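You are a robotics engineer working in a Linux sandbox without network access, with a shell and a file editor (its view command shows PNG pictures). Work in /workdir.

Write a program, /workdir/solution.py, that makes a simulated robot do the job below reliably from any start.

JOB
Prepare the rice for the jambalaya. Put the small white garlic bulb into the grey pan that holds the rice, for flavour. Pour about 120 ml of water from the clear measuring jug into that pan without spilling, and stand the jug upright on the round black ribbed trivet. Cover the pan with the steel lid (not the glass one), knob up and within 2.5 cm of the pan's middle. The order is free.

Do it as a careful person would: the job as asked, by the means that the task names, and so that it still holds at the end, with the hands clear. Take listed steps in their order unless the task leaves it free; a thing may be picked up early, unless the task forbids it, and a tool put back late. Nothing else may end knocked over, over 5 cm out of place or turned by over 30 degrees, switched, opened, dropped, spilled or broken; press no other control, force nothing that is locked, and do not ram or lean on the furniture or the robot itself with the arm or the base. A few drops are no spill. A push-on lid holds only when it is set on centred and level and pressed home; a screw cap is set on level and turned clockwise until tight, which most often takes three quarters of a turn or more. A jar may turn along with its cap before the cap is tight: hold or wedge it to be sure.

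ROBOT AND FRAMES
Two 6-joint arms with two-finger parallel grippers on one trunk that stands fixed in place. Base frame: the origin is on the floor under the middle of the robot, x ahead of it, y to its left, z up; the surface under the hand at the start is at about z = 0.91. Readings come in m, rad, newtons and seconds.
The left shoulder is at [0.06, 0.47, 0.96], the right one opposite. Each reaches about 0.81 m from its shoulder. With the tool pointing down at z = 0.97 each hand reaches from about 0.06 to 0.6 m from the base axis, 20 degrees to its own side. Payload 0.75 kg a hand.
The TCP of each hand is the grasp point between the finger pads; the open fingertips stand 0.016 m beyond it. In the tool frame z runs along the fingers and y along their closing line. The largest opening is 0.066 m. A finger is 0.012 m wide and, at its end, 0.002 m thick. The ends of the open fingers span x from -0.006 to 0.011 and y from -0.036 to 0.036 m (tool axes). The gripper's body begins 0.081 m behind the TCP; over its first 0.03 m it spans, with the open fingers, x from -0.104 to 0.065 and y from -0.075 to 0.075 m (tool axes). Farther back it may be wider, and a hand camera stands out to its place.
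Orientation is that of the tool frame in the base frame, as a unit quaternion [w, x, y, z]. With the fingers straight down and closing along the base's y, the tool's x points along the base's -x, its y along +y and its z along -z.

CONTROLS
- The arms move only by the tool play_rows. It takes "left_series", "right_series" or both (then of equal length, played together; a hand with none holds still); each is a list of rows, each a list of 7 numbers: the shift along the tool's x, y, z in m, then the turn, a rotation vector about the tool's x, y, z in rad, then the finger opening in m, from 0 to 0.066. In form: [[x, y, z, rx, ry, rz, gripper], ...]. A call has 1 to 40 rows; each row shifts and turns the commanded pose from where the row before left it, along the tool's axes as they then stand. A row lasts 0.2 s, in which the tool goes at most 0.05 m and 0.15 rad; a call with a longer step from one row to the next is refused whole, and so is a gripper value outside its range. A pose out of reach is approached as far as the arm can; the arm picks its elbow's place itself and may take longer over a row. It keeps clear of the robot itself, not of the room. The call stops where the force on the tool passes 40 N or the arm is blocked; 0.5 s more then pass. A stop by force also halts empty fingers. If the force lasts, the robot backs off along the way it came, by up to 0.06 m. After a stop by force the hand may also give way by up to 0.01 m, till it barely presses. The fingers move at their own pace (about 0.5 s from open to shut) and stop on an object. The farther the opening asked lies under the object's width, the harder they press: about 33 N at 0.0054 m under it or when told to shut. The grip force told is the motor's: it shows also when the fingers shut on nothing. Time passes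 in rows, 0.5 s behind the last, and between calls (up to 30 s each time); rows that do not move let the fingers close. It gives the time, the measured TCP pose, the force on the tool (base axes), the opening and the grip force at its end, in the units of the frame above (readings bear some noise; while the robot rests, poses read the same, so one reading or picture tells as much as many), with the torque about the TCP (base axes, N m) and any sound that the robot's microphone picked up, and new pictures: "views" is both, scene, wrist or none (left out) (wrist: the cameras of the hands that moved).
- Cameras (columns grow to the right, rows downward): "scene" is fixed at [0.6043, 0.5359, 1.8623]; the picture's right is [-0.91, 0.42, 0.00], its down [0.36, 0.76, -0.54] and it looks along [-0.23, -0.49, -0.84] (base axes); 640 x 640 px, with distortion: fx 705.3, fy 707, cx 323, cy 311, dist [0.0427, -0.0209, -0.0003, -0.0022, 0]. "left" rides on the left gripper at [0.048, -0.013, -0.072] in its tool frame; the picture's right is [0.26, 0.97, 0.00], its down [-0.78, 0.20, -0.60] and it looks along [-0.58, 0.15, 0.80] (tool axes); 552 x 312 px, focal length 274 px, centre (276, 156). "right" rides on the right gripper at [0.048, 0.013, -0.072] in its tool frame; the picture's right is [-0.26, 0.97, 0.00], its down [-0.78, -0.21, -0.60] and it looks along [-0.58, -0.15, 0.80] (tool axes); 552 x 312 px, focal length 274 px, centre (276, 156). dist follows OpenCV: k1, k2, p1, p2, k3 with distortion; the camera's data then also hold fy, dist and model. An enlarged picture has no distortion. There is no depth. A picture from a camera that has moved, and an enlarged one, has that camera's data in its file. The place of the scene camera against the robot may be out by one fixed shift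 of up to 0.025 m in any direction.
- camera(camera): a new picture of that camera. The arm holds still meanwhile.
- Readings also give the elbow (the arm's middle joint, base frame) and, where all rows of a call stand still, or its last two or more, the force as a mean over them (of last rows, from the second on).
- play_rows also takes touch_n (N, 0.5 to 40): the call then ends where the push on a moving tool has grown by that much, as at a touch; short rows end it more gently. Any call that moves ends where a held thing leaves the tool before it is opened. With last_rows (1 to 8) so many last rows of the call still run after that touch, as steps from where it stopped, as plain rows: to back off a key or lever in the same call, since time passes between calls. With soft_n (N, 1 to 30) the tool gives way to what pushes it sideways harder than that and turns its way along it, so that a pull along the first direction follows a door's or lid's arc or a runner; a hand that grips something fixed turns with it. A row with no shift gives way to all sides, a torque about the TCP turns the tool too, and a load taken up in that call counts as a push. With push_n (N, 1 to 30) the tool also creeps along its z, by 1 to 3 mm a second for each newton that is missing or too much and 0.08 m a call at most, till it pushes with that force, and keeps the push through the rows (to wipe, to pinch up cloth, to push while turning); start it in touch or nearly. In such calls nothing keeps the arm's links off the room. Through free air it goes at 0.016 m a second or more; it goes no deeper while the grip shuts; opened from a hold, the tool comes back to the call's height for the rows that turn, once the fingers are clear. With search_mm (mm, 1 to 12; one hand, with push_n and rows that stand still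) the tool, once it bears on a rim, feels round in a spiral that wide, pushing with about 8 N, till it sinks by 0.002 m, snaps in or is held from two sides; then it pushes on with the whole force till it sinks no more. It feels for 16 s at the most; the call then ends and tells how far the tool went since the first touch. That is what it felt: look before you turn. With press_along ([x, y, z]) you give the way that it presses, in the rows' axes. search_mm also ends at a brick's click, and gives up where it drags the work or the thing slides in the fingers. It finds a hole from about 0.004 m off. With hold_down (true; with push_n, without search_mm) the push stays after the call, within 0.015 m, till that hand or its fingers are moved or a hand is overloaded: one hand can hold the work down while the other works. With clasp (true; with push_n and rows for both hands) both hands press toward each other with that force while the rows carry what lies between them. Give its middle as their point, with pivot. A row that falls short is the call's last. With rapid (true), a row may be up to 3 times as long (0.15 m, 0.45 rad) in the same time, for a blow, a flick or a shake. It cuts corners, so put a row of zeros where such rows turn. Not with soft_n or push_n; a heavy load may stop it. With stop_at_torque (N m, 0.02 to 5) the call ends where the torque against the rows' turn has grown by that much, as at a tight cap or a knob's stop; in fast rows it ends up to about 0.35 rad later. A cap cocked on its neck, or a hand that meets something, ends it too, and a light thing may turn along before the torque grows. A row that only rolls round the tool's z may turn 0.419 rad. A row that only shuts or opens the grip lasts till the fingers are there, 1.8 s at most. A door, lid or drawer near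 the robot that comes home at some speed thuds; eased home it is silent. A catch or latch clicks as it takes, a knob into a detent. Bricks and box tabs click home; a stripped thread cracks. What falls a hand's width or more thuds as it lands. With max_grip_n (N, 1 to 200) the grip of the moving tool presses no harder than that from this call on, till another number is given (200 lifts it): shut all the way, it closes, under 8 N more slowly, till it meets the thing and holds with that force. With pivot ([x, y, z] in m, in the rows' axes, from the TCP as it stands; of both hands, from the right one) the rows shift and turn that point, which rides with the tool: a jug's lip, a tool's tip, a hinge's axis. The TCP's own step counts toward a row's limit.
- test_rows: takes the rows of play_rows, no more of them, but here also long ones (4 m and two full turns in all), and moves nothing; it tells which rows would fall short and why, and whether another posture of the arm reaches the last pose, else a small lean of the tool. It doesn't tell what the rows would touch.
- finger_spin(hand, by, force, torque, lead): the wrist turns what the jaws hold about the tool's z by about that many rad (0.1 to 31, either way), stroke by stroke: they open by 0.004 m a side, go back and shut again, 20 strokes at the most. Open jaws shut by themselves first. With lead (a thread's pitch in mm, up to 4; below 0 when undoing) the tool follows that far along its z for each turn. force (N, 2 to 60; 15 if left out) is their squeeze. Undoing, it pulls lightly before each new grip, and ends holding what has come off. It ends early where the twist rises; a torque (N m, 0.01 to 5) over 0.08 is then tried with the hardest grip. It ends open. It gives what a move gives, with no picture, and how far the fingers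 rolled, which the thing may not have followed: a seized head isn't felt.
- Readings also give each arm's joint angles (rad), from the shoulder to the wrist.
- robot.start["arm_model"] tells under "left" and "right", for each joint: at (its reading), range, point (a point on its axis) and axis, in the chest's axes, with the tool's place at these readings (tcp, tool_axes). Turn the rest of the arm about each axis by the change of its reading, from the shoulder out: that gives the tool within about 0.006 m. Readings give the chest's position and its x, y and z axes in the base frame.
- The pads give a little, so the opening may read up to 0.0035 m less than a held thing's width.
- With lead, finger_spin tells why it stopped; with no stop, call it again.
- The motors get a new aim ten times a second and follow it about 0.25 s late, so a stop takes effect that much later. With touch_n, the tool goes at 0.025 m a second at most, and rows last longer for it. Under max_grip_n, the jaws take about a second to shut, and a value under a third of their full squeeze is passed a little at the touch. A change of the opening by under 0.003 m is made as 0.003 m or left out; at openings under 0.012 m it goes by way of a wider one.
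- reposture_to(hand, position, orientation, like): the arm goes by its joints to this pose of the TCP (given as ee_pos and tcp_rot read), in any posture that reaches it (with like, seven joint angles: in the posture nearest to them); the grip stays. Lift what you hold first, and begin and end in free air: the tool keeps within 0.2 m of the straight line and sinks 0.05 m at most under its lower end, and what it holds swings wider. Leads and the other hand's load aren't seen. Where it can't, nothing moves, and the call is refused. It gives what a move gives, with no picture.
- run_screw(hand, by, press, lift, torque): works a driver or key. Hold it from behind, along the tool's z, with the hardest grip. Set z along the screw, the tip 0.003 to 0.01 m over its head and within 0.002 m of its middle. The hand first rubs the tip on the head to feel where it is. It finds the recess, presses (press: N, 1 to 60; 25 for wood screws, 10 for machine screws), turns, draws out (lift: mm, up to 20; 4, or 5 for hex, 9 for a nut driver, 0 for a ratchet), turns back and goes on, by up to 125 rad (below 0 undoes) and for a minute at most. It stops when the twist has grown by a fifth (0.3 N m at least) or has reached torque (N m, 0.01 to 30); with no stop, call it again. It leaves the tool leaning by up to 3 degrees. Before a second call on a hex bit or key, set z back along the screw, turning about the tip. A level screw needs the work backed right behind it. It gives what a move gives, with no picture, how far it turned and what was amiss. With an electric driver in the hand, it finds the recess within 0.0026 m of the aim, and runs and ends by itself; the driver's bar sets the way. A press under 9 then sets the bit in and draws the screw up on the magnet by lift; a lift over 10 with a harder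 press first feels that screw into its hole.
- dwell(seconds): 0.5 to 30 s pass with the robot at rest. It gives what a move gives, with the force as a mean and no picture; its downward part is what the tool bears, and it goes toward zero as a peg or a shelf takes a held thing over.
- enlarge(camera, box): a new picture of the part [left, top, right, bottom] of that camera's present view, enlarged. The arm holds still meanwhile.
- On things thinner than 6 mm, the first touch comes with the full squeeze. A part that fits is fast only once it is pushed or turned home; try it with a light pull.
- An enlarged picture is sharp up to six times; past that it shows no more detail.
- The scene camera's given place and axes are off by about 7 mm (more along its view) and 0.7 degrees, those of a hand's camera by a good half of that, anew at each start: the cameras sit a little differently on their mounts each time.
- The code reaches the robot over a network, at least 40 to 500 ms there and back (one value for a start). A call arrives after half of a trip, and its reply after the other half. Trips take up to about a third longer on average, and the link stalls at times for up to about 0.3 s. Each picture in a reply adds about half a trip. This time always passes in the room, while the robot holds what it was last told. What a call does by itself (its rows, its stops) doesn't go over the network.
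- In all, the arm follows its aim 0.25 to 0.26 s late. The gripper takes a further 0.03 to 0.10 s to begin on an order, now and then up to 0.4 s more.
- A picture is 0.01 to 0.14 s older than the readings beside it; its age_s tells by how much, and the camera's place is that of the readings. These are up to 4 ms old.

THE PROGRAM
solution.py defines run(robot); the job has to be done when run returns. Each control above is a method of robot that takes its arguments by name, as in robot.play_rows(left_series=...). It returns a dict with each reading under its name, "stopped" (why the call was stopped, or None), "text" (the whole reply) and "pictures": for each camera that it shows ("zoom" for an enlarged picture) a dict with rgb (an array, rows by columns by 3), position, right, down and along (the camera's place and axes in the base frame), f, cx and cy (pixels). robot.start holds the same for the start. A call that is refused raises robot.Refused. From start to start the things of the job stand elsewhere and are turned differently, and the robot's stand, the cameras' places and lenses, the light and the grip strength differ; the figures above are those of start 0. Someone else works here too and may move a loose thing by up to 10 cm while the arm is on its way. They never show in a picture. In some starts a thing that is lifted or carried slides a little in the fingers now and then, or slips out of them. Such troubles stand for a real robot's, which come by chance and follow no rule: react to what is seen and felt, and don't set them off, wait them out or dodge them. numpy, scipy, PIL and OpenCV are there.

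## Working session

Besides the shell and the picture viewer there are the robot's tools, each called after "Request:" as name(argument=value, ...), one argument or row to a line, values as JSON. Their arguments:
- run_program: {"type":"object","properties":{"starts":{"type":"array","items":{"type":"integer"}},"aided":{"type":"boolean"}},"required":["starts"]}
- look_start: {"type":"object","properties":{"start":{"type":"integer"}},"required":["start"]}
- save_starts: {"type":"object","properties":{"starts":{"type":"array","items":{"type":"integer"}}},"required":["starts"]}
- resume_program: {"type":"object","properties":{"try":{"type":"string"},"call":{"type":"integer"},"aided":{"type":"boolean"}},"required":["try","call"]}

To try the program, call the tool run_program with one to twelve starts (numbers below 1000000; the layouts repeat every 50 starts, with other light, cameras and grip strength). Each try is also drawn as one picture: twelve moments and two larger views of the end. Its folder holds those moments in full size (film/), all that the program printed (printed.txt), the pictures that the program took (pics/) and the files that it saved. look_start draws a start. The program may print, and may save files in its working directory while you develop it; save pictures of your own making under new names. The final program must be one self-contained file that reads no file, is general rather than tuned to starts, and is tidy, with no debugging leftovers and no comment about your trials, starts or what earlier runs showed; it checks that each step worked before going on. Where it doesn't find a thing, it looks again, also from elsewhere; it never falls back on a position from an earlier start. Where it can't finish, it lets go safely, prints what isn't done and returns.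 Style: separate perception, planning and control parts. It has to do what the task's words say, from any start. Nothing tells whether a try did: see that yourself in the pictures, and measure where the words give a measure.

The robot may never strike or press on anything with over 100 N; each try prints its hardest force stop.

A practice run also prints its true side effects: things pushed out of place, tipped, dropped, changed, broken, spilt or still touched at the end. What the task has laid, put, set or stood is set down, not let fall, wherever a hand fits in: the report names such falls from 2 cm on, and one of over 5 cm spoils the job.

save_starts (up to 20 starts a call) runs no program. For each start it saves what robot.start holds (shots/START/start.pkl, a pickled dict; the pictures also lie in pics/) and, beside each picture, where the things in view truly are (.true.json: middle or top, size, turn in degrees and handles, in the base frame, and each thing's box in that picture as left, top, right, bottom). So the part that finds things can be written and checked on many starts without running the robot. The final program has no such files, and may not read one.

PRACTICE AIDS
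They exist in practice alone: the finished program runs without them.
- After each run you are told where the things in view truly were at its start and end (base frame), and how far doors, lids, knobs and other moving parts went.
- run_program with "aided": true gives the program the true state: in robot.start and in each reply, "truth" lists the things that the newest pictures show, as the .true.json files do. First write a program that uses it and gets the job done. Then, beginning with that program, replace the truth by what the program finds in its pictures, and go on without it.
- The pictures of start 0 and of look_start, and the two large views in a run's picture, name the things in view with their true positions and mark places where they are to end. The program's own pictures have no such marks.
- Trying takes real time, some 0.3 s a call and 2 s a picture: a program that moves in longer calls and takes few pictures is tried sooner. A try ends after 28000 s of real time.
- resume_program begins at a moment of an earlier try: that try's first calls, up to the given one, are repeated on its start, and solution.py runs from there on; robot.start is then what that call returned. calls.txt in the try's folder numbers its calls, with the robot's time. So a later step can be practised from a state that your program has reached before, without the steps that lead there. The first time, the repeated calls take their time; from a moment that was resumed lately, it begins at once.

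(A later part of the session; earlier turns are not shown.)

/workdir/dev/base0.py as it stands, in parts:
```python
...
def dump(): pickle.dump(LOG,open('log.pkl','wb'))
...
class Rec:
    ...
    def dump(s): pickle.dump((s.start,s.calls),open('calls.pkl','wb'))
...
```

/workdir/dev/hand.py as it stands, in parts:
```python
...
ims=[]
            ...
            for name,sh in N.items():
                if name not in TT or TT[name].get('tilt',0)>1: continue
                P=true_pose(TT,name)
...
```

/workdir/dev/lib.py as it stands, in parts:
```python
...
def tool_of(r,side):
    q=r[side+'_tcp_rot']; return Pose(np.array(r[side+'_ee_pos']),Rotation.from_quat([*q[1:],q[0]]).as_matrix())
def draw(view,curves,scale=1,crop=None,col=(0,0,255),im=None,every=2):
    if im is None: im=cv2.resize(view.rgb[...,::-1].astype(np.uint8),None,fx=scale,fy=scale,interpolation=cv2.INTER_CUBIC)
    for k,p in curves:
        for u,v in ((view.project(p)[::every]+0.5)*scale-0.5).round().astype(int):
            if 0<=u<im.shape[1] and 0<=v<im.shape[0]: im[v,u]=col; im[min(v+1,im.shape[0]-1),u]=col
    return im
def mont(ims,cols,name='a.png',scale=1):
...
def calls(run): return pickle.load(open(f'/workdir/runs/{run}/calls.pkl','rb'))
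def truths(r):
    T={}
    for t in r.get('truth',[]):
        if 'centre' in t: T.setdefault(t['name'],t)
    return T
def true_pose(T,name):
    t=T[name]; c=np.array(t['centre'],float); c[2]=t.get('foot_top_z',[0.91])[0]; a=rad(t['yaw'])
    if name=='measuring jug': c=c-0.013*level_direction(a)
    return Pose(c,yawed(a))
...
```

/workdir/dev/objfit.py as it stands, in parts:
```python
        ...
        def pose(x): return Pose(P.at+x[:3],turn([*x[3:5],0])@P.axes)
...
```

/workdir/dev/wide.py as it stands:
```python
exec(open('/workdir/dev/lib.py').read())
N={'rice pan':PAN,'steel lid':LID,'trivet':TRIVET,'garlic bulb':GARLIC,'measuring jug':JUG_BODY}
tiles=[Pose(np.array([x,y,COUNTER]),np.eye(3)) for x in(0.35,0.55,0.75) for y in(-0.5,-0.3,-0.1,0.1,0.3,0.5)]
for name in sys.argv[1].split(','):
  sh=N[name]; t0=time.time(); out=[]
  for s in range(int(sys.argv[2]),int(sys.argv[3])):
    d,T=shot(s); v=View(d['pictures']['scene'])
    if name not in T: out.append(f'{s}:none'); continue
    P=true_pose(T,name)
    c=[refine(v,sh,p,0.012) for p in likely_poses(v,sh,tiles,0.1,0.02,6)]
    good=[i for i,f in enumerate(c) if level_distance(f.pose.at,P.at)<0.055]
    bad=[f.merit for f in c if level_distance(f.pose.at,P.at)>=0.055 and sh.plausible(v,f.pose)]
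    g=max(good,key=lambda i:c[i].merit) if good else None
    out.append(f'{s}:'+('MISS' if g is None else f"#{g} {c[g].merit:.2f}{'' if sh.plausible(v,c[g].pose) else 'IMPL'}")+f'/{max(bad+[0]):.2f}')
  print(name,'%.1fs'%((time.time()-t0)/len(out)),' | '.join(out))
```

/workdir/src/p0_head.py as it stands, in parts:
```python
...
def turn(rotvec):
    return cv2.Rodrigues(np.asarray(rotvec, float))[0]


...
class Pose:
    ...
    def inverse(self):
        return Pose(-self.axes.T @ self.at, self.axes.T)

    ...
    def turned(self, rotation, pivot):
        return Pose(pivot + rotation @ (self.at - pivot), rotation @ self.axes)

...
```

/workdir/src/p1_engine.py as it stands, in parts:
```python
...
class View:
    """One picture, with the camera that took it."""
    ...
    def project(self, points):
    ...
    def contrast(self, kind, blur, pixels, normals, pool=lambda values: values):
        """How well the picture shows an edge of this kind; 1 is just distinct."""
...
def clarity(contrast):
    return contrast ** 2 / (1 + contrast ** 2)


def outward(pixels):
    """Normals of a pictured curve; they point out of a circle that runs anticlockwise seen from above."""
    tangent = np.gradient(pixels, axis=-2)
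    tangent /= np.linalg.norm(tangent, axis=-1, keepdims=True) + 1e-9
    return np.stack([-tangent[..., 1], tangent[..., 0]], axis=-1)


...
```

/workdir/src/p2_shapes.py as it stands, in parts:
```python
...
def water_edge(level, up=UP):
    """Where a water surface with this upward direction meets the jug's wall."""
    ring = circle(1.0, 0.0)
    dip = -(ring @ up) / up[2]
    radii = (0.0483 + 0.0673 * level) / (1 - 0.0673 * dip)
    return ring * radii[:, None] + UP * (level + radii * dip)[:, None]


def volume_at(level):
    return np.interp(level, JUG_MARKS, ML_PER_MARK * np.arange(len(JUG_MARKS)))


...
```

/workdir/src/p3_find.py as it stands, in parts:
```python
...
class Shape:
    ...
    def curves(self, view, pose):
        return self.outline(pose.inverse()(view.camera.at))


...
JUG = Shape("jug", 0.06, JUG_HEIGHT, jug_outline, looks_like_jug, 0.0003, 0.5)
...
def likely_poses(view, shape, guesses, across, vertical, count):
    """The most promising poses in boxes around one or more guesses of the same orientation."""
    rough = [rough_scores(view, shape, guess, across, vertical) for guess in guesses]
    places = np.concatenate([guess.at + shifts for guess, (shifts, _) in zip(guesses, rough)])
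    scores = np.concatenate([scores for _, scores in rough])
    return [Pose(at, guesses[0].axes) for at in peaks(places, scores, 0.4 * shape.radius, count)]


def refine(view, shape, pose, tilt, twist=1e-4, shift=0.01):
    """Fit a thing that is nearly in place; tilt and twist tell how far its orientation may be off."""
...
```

View /workdir/pics/a.png

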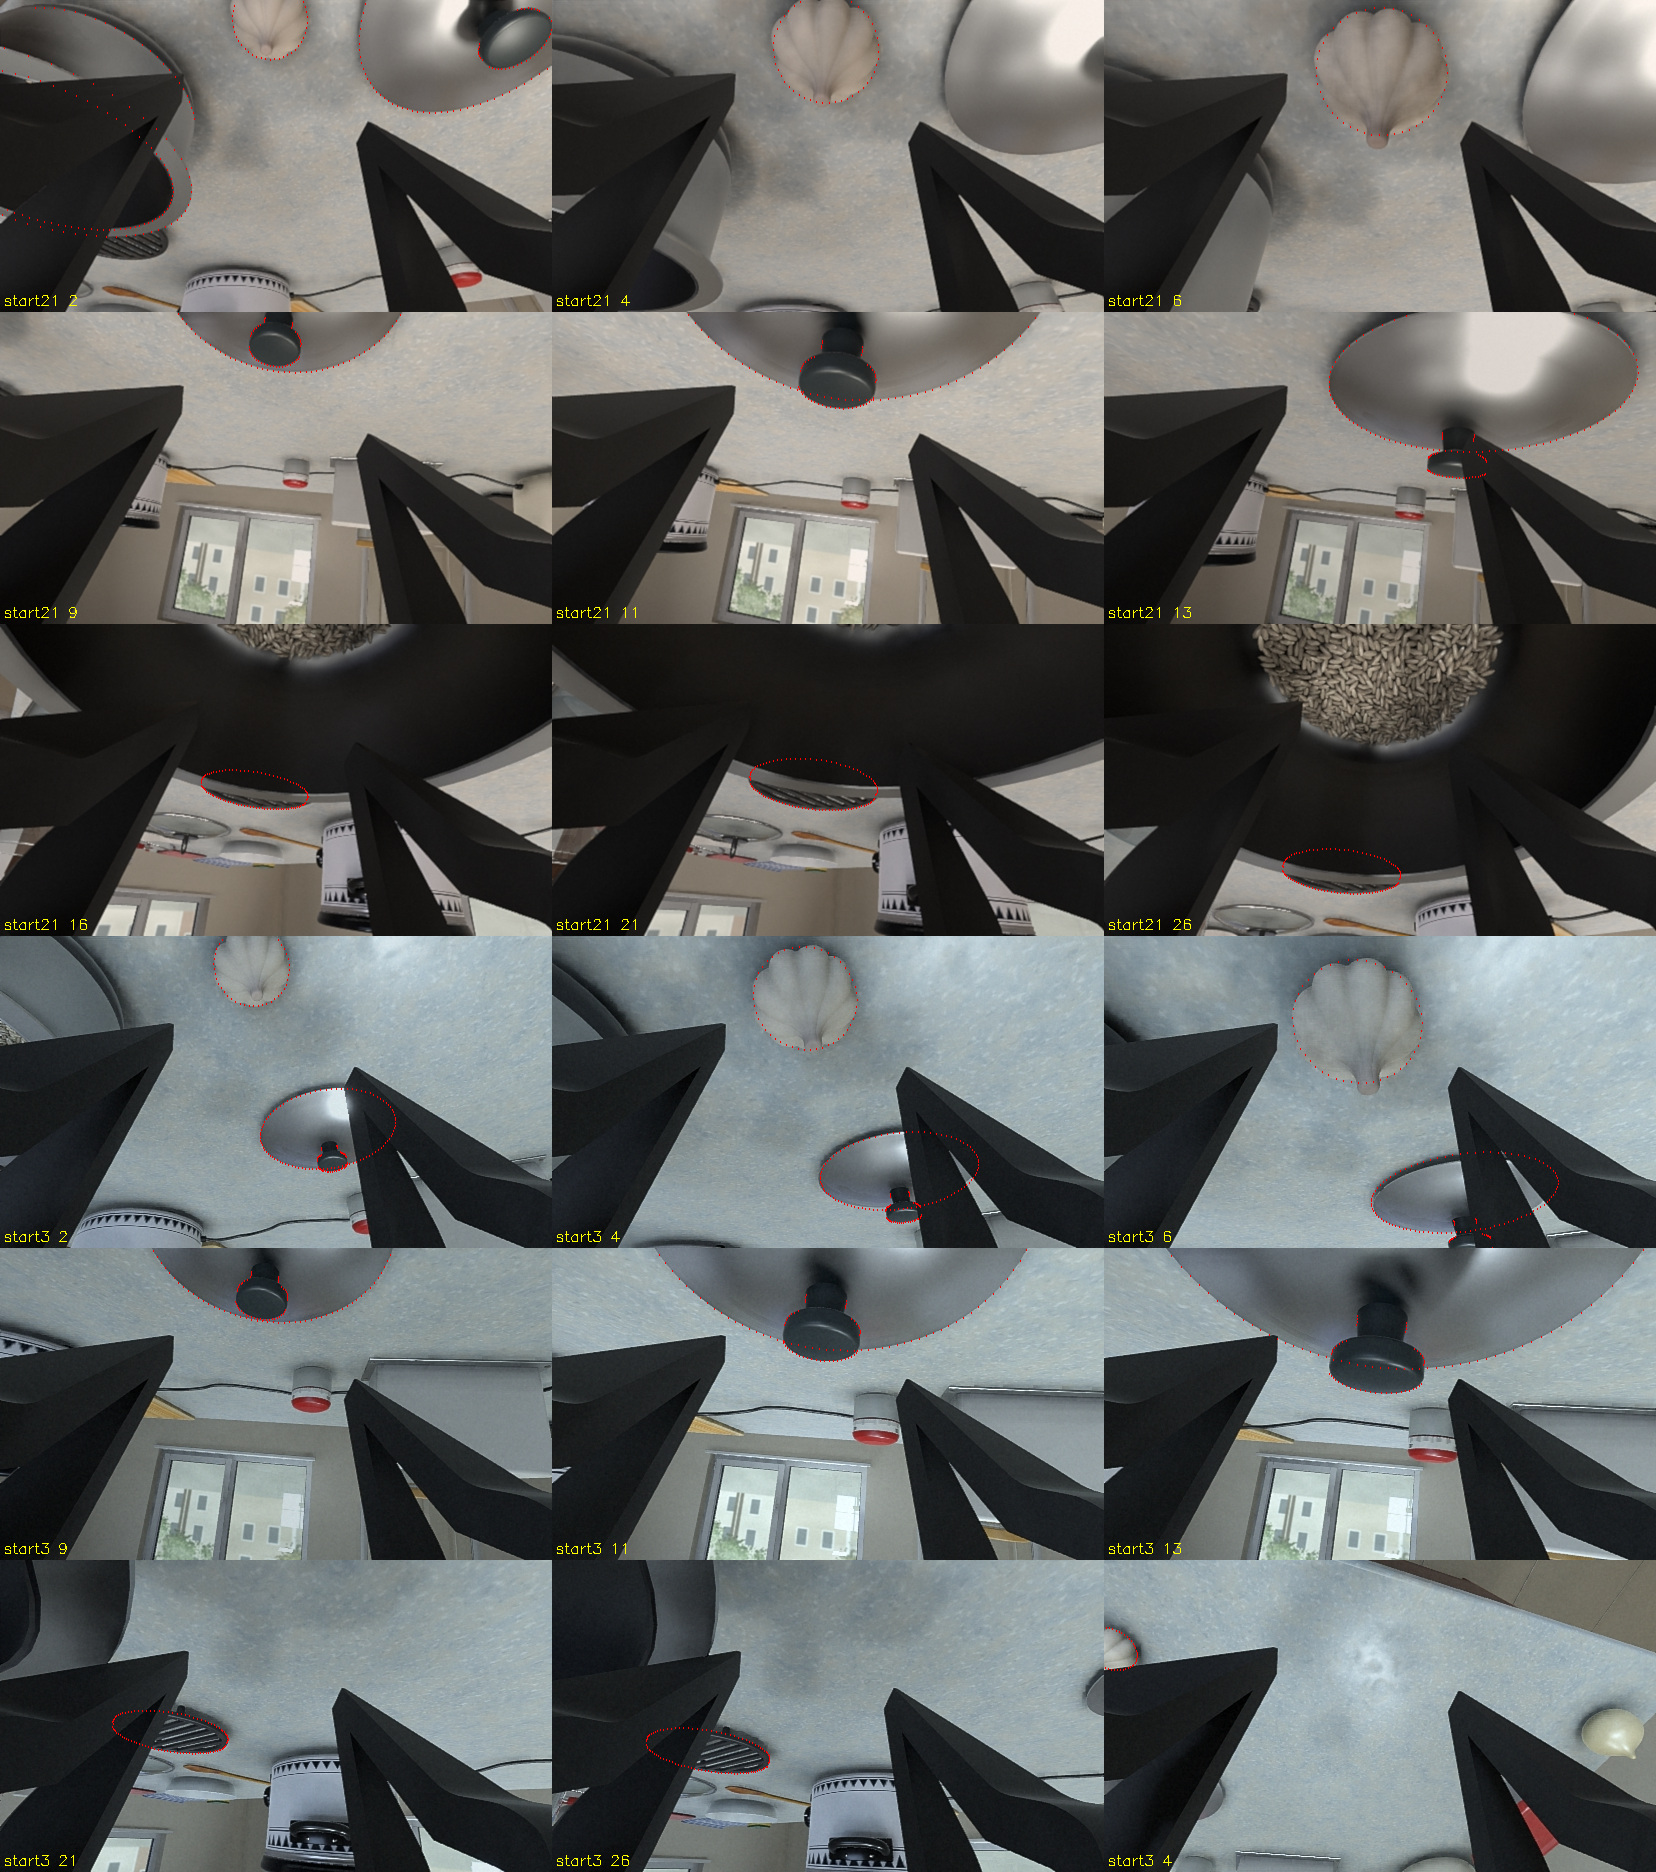

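```bash
cd /workdir && python - <<'E'
import pickle,os
L=pickle.load(open('runs/005_start0/log.pkl','rb')); print([(t,list(r.get('pictures',{})), 'truth' in r) for t,r in L][:8])
st=pickle.load(open('shots/0/start.pkl','rb'))
import json
st['truth']=json.load(open('shots/0/pics/000_scene.true.json'))['things']
for run in('005_start0','004_start0'):
    L=pickle.load(open(f'runs/{run}/log.pkl','rb'))
    pickle.dump((st,[(i,t,{},r) for i,(t,r) in enumerate(L)]),open(f'runs/{run}/calls.pkl','wb'))
E
sed -i "s/if name not in TT or/if name not in TT or name!='measuring jug' or/" dev/hand.py; python dev/hand.py 005_start0 004_start0 010_start4 008_start54 006_start51 011_start3 011_start9 2>&1 | cut -c1-170
```

```text
[('v', ['scene', 'right'], True), ('z', ['zoom'], True), ('z', ['zoom'], True), ('zs', ['zoom'], True), ('v', ['scene', 'right'], True), ('z', ['zoom'], True), ('z', ['zoom'], True), ('zs', ['zoom'], True)]
005_start0
 0 r jug    d 0.19 merit 0.63 shown 0.82 seen-true [-16. -20. -28.] levelled [-13. -23. -13.] E(tool) [ 0.8 -5.2 -1.2] doubt [0.6 0.5 0.2] [0.2 0.2]
 4 r jug    d 0.20 merit 0.55 shown 0.76 seen-true [-11.   5. -24.] levelled [-12.   2. -31.] E(tool) [ 1.7  2.3 -2.5] doubt [0.9 0.2 0.2] [0.3 0.2]
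 8 r jug    d 0.20 merit 0.54 shown 0.78 seen-true [-11.   7. -10.] levelled [-9.  7. -3.] E(tool) [ 0.6 -2.4 -0.8] doubt [0.8 0.2 0.3] [0.3 0.3]
004_start0
 4 r jug    d 0.32 merit 0.60 shown 0.85 seen-true [ 1. 31.  5.] levelled [ 6. 17. -2.] E(tool) [ 2.6  2.9 -0. ] doubt [0.5 0.6 0.8] [0.3 0.4]
 5 r jug    d 0.22 merit 0.60 shown 0.82 seen-true [ 4. 26.  5.] levelled [ 9. 15. -3.] E(tool) [4.  4.1 0.1] doubt [0.4 0.4 0.4] [0.3 0.4]
 8 r jug    d 0.22 merit 0.66 shown 0.65 seen-true [ 3. 24. 11.] levelled [11. 16.  6.] E(tool) [4.8 2.3 0.1] doubt [0.5 0.6 0.6] [0.2 0.4]
 9 r jug    d 0.22 merit 0.51 shown 0.61 seen-true [ 6. 27.  8.] levelled [11. 24.  8.] E(tool) [3.  0.3 0. ] doubt [0.6 0.5 0.5] [0.3 0.4]
 10 r jug    d 0.22 merit 0.49 shown 0.37 seen-true [ 1. 14. 25.] levelled [ 1.  3. 15.] E(tool) [2.2 5.9 0.1] doubt [0.3 0.6 2.3] [0.5 0.4]
010_start4
008_start54
 34 r jug    d 0.14 merit 0.32 shown 0.52 seen-true [ 24. -26.  -2.] levelled [ 24. -26.   4.] E(tool) [ 0.  -1.9  2. ] doubt [0.4 0.3 1.1] [0.3 0.6]
006_start51
 5 r jug    d 0.14 merit 0.64 shown 0.50 seen-true [ 8. -5. -4.] levelled [ 8. -6. -2.] E(tool) [ 1.6 -0.8 -0. ] doubt [0.4 0.2 1.4] [0.2 0.4]
 21 r jug    d 0.12 merit 0.52 shown 0.65 seen-true [-6. -3. 14.] levelled [-6. -3. 12.] E(tool) [ 1.9  1.  -1.9] doubt [0.3 0.1 0.7] [0.1 0.5]
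 23 r jug    d 0.12 merit 0.42 shown 0.44 seen-true [12. -5. -5.] levelled [12. -5. -5.] E(tool) [-1.1 -0.4  1.1] doubt [0.4 0.3 0.2] [0.2 0.2]
 36 r jug    d 0.11 merit 0.56 shown 0.74 seen-true [ 2. -8.  0.] levelled [ 3. -9.  3.] E(tool) [ 0.  -1.7 -3.8] doubt [0.3 0.1 0.6] [0.1 0.3]
 51 r jug    d 0.16 merit 0.40 shown 0.57 seen-true [28.  5. 17.] levelled [30.  4. 20.] E(tool) [-0.1 -2.1 -0.7] doubt [0.4 0.3 0.4] [0.3 0.3]
 53 r jug    d 0.17 merit 0.36 shown 0.49 seen-true [43.  5. 24.] levelled [42. 10. 23.] E(tool) [0.7 0.3 4.9] doubt [0.6 0.2 0.5] [0.3 0.2]
 66 r jug    d 0.11 merit 0.44 shown 0.82 seen-true [19. -8. 14.] levelled [19. -8. 14.] E(tool) [ 0.   0.3 -0. ] doubt [0.4 0.1 0.5] [0.2 0.5]
011_start3
 7 r jug    d 0.32 merit 0.76 shown 1.00 seen-true [ 18. -22. -11.] levelled [ 16. -15.  -9.] E(tool) [-1.9 -0.6  0.6] doubt [0.6 0.3 0.6] [0.3 0.2]
011_start9
 7 r jug    d 0.30 merit 0.83 shown 1.00 seen-true [ -6.   0. -11.] levelled [ 2. -7. -8.] E(tool) [ 3.  -0.9 -0.9] doubt [0.5 0.3 0.6] [0.2 0.2]
```

View /workdir/pics/a.png

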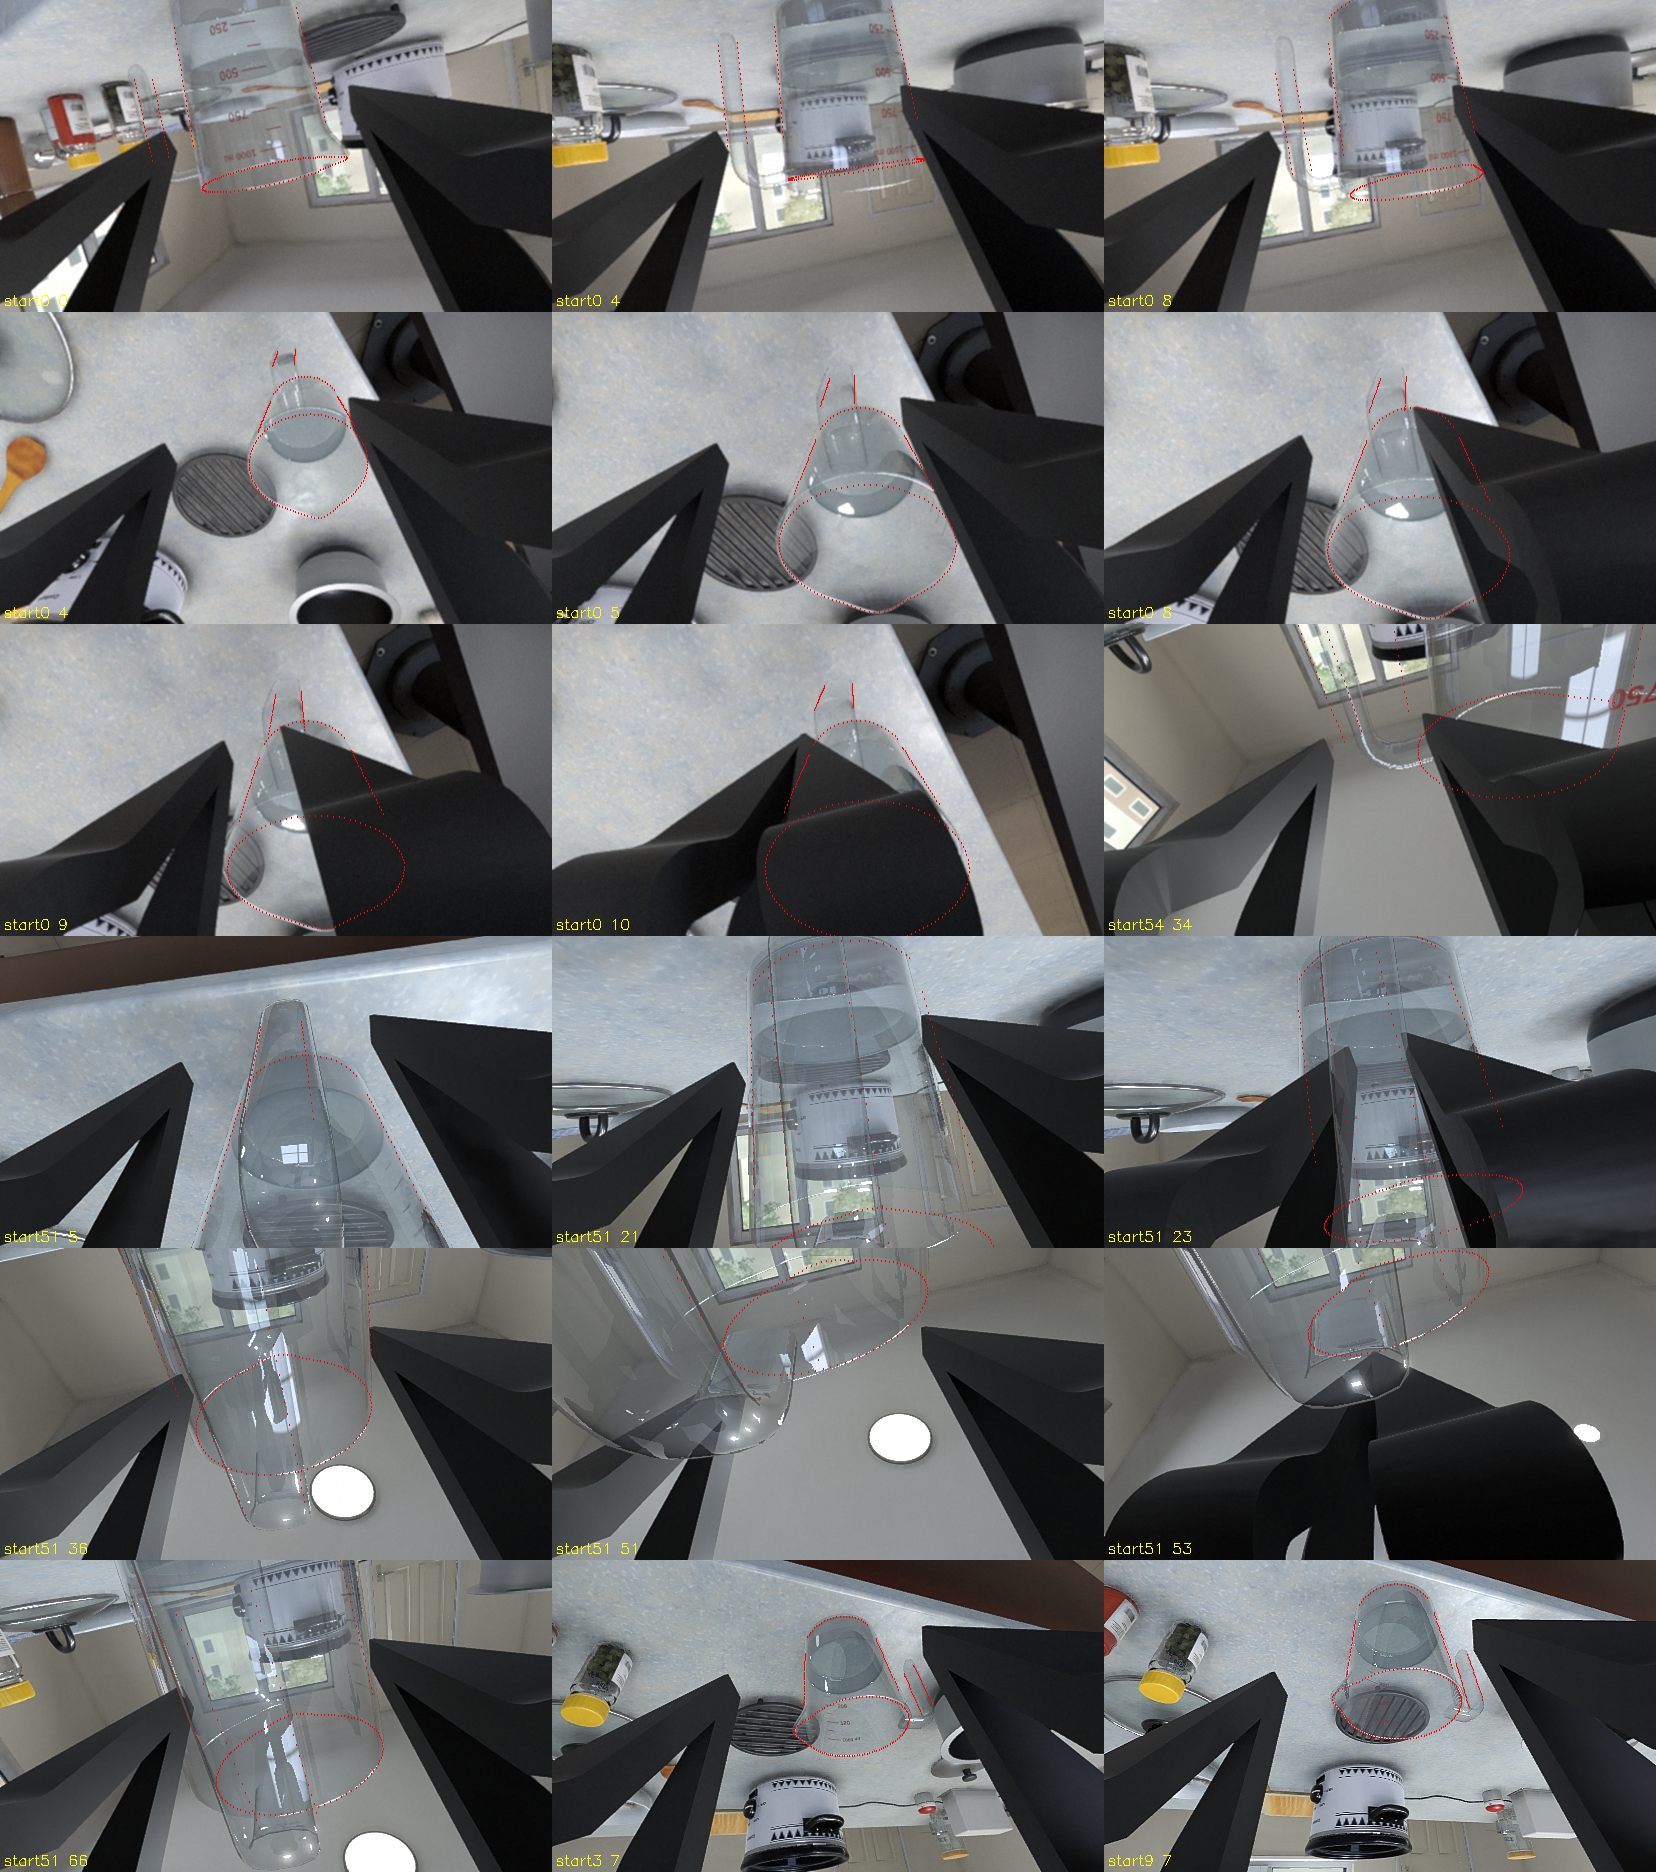

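```bash
cd /workdir
cat > dev/cap.py <<'E'
exec(open('/workdir/dev/lib.py').read())
def cap(th,lipx):
    z=np.linspace(0.002,0.1445,400); r=0.0474+0.07*z
    x=np.clip((lipx+(0.1445-z)/np.tan(th))/r,-1,1)
    return (r*r*(np.arcsin(x)+x*np.sqrt(1-x*x)+np.pi/2)).mean()*0.1425*1e6
for t in range(50,72,2): print(t,[round(cap(rad(t),l)) for l in(-0.0575,-0.064,-0.0705)])
st,C=calls('010_start4'); last=st; ims=[]; G=None
Z=[(n,r) for n,nm,kw,r in C if nm=='enlarge']
for n,nm,kw,r in C:
    if 'right_ee_pos' in r: last=r
    if nm!='enlarge': continue
    v=View(r['pictures']['zoom']); T=tool_of(last,'right'); J=truths(r)['measuring jug']
    if n<5: P=true_pose(truths(r),'measuring jug'); P0=P
    else:
        if G is None:
            r9=[c[3] for c in C if c[0] in(8,9)][-1]; G=tool_of(r9,'right').inverse()@P0; G=G.turned(turn(G.axes[:,1]*-rad(4.5)),np.zeros(3))
        P=T@G
    f=max([refine(v,JUG,p,0.04,0.04) for p in likely_poses(v,JUG,[P],0.035,0.035,3)],key=lambda f:f.merit)
    up=f.pose.axes.T@UP; s=''
    im=draw(v,[(k,f.pose(p)) for k,p in JUG.curves(v,f.pose)],1)
    if f.pose.tilt<0.4:
        lv=np.arange(0.015,0.07,0.0001); sc=[]
        for l in lv:
            px=v.project(f.pose(water_edge(l,up))); sc.append(clarity(v.contrast('water',1.5,px,outward(px))/2).mean())
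        l=lv[np.argmax(sc)]; s=f'level {l:.4f} vol {volume_at(l):.0f} score {max(sc):.2f} median {np.median(sc):.2f}'; im=draw(v,[(0,f.pose(water_edge(l,up)))],1,im=im,col=(0,255,0))
    Pn=(T@G) if G is not None else P
    print(n,last['time_s'],'merit %.2f'%f.merit,'tilt %.2f'%np.degrees(f.pose.tilt),'true',J['tilt'],'read %.2f'%np.degrees(Pn.tilt),s); ims.append(im)
mont([ims[i] for i in(0,1,5,8,11,12)],3)
E
python dev/cap.py
```

```text
50 [607, 540, 474]
52 [567, 495, 426]
54 [523, 448, 378]
56 [477, 401, 331]
58 [431, 355, 286]
60 [386, 311, 244]
62 [343, 269, 205]
64 [301, 229, 168]
66 [261, 192, 134]
68 [223, 157, 103]
70 [187, 124, 76]
2 1.5 merit 0.98 tilt 0.50 true 0 read 0.00 level 0.0449 vol 330 score 0.45 median 0.05
15 38.8 merit 0.50 tilt 51.29 true 54 read 52.45 
18 43.2 merit 0.33 tilt 54.46 true 57 read 55.69 
21 46.9 merit 0.34 tilt 57.16 true 58 read 56.63 
24 50.6 merit 0.42 tilt 55.75 true 59 read 57.29 
27 54.3 merit 0.37 tilt 59.13 true 60 read 58.61 
30 58.0 merit 0.40 tilt 59.88 true 61 read 59.52 
33 61.7 merit 0.33 tilt 62.21 true 62 read 60.59 
36 65.4 merit 0.34 tilt 61.22 true 63 read 61.58 
39 69.2 merit 0.35 tilt 63.78 true 64 read 62.26 
42 72.8 merit 0.41 tilt 66.83 true 65 read 63.46 
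45 76.5 merit 0.41 tilt 66.07 true 66 read 64.49 
48 83.5 merit 0.81 tilt 2.87 true 3 read 0.86 level 0.0253 vol 177 score 0.47 median 0.07
```

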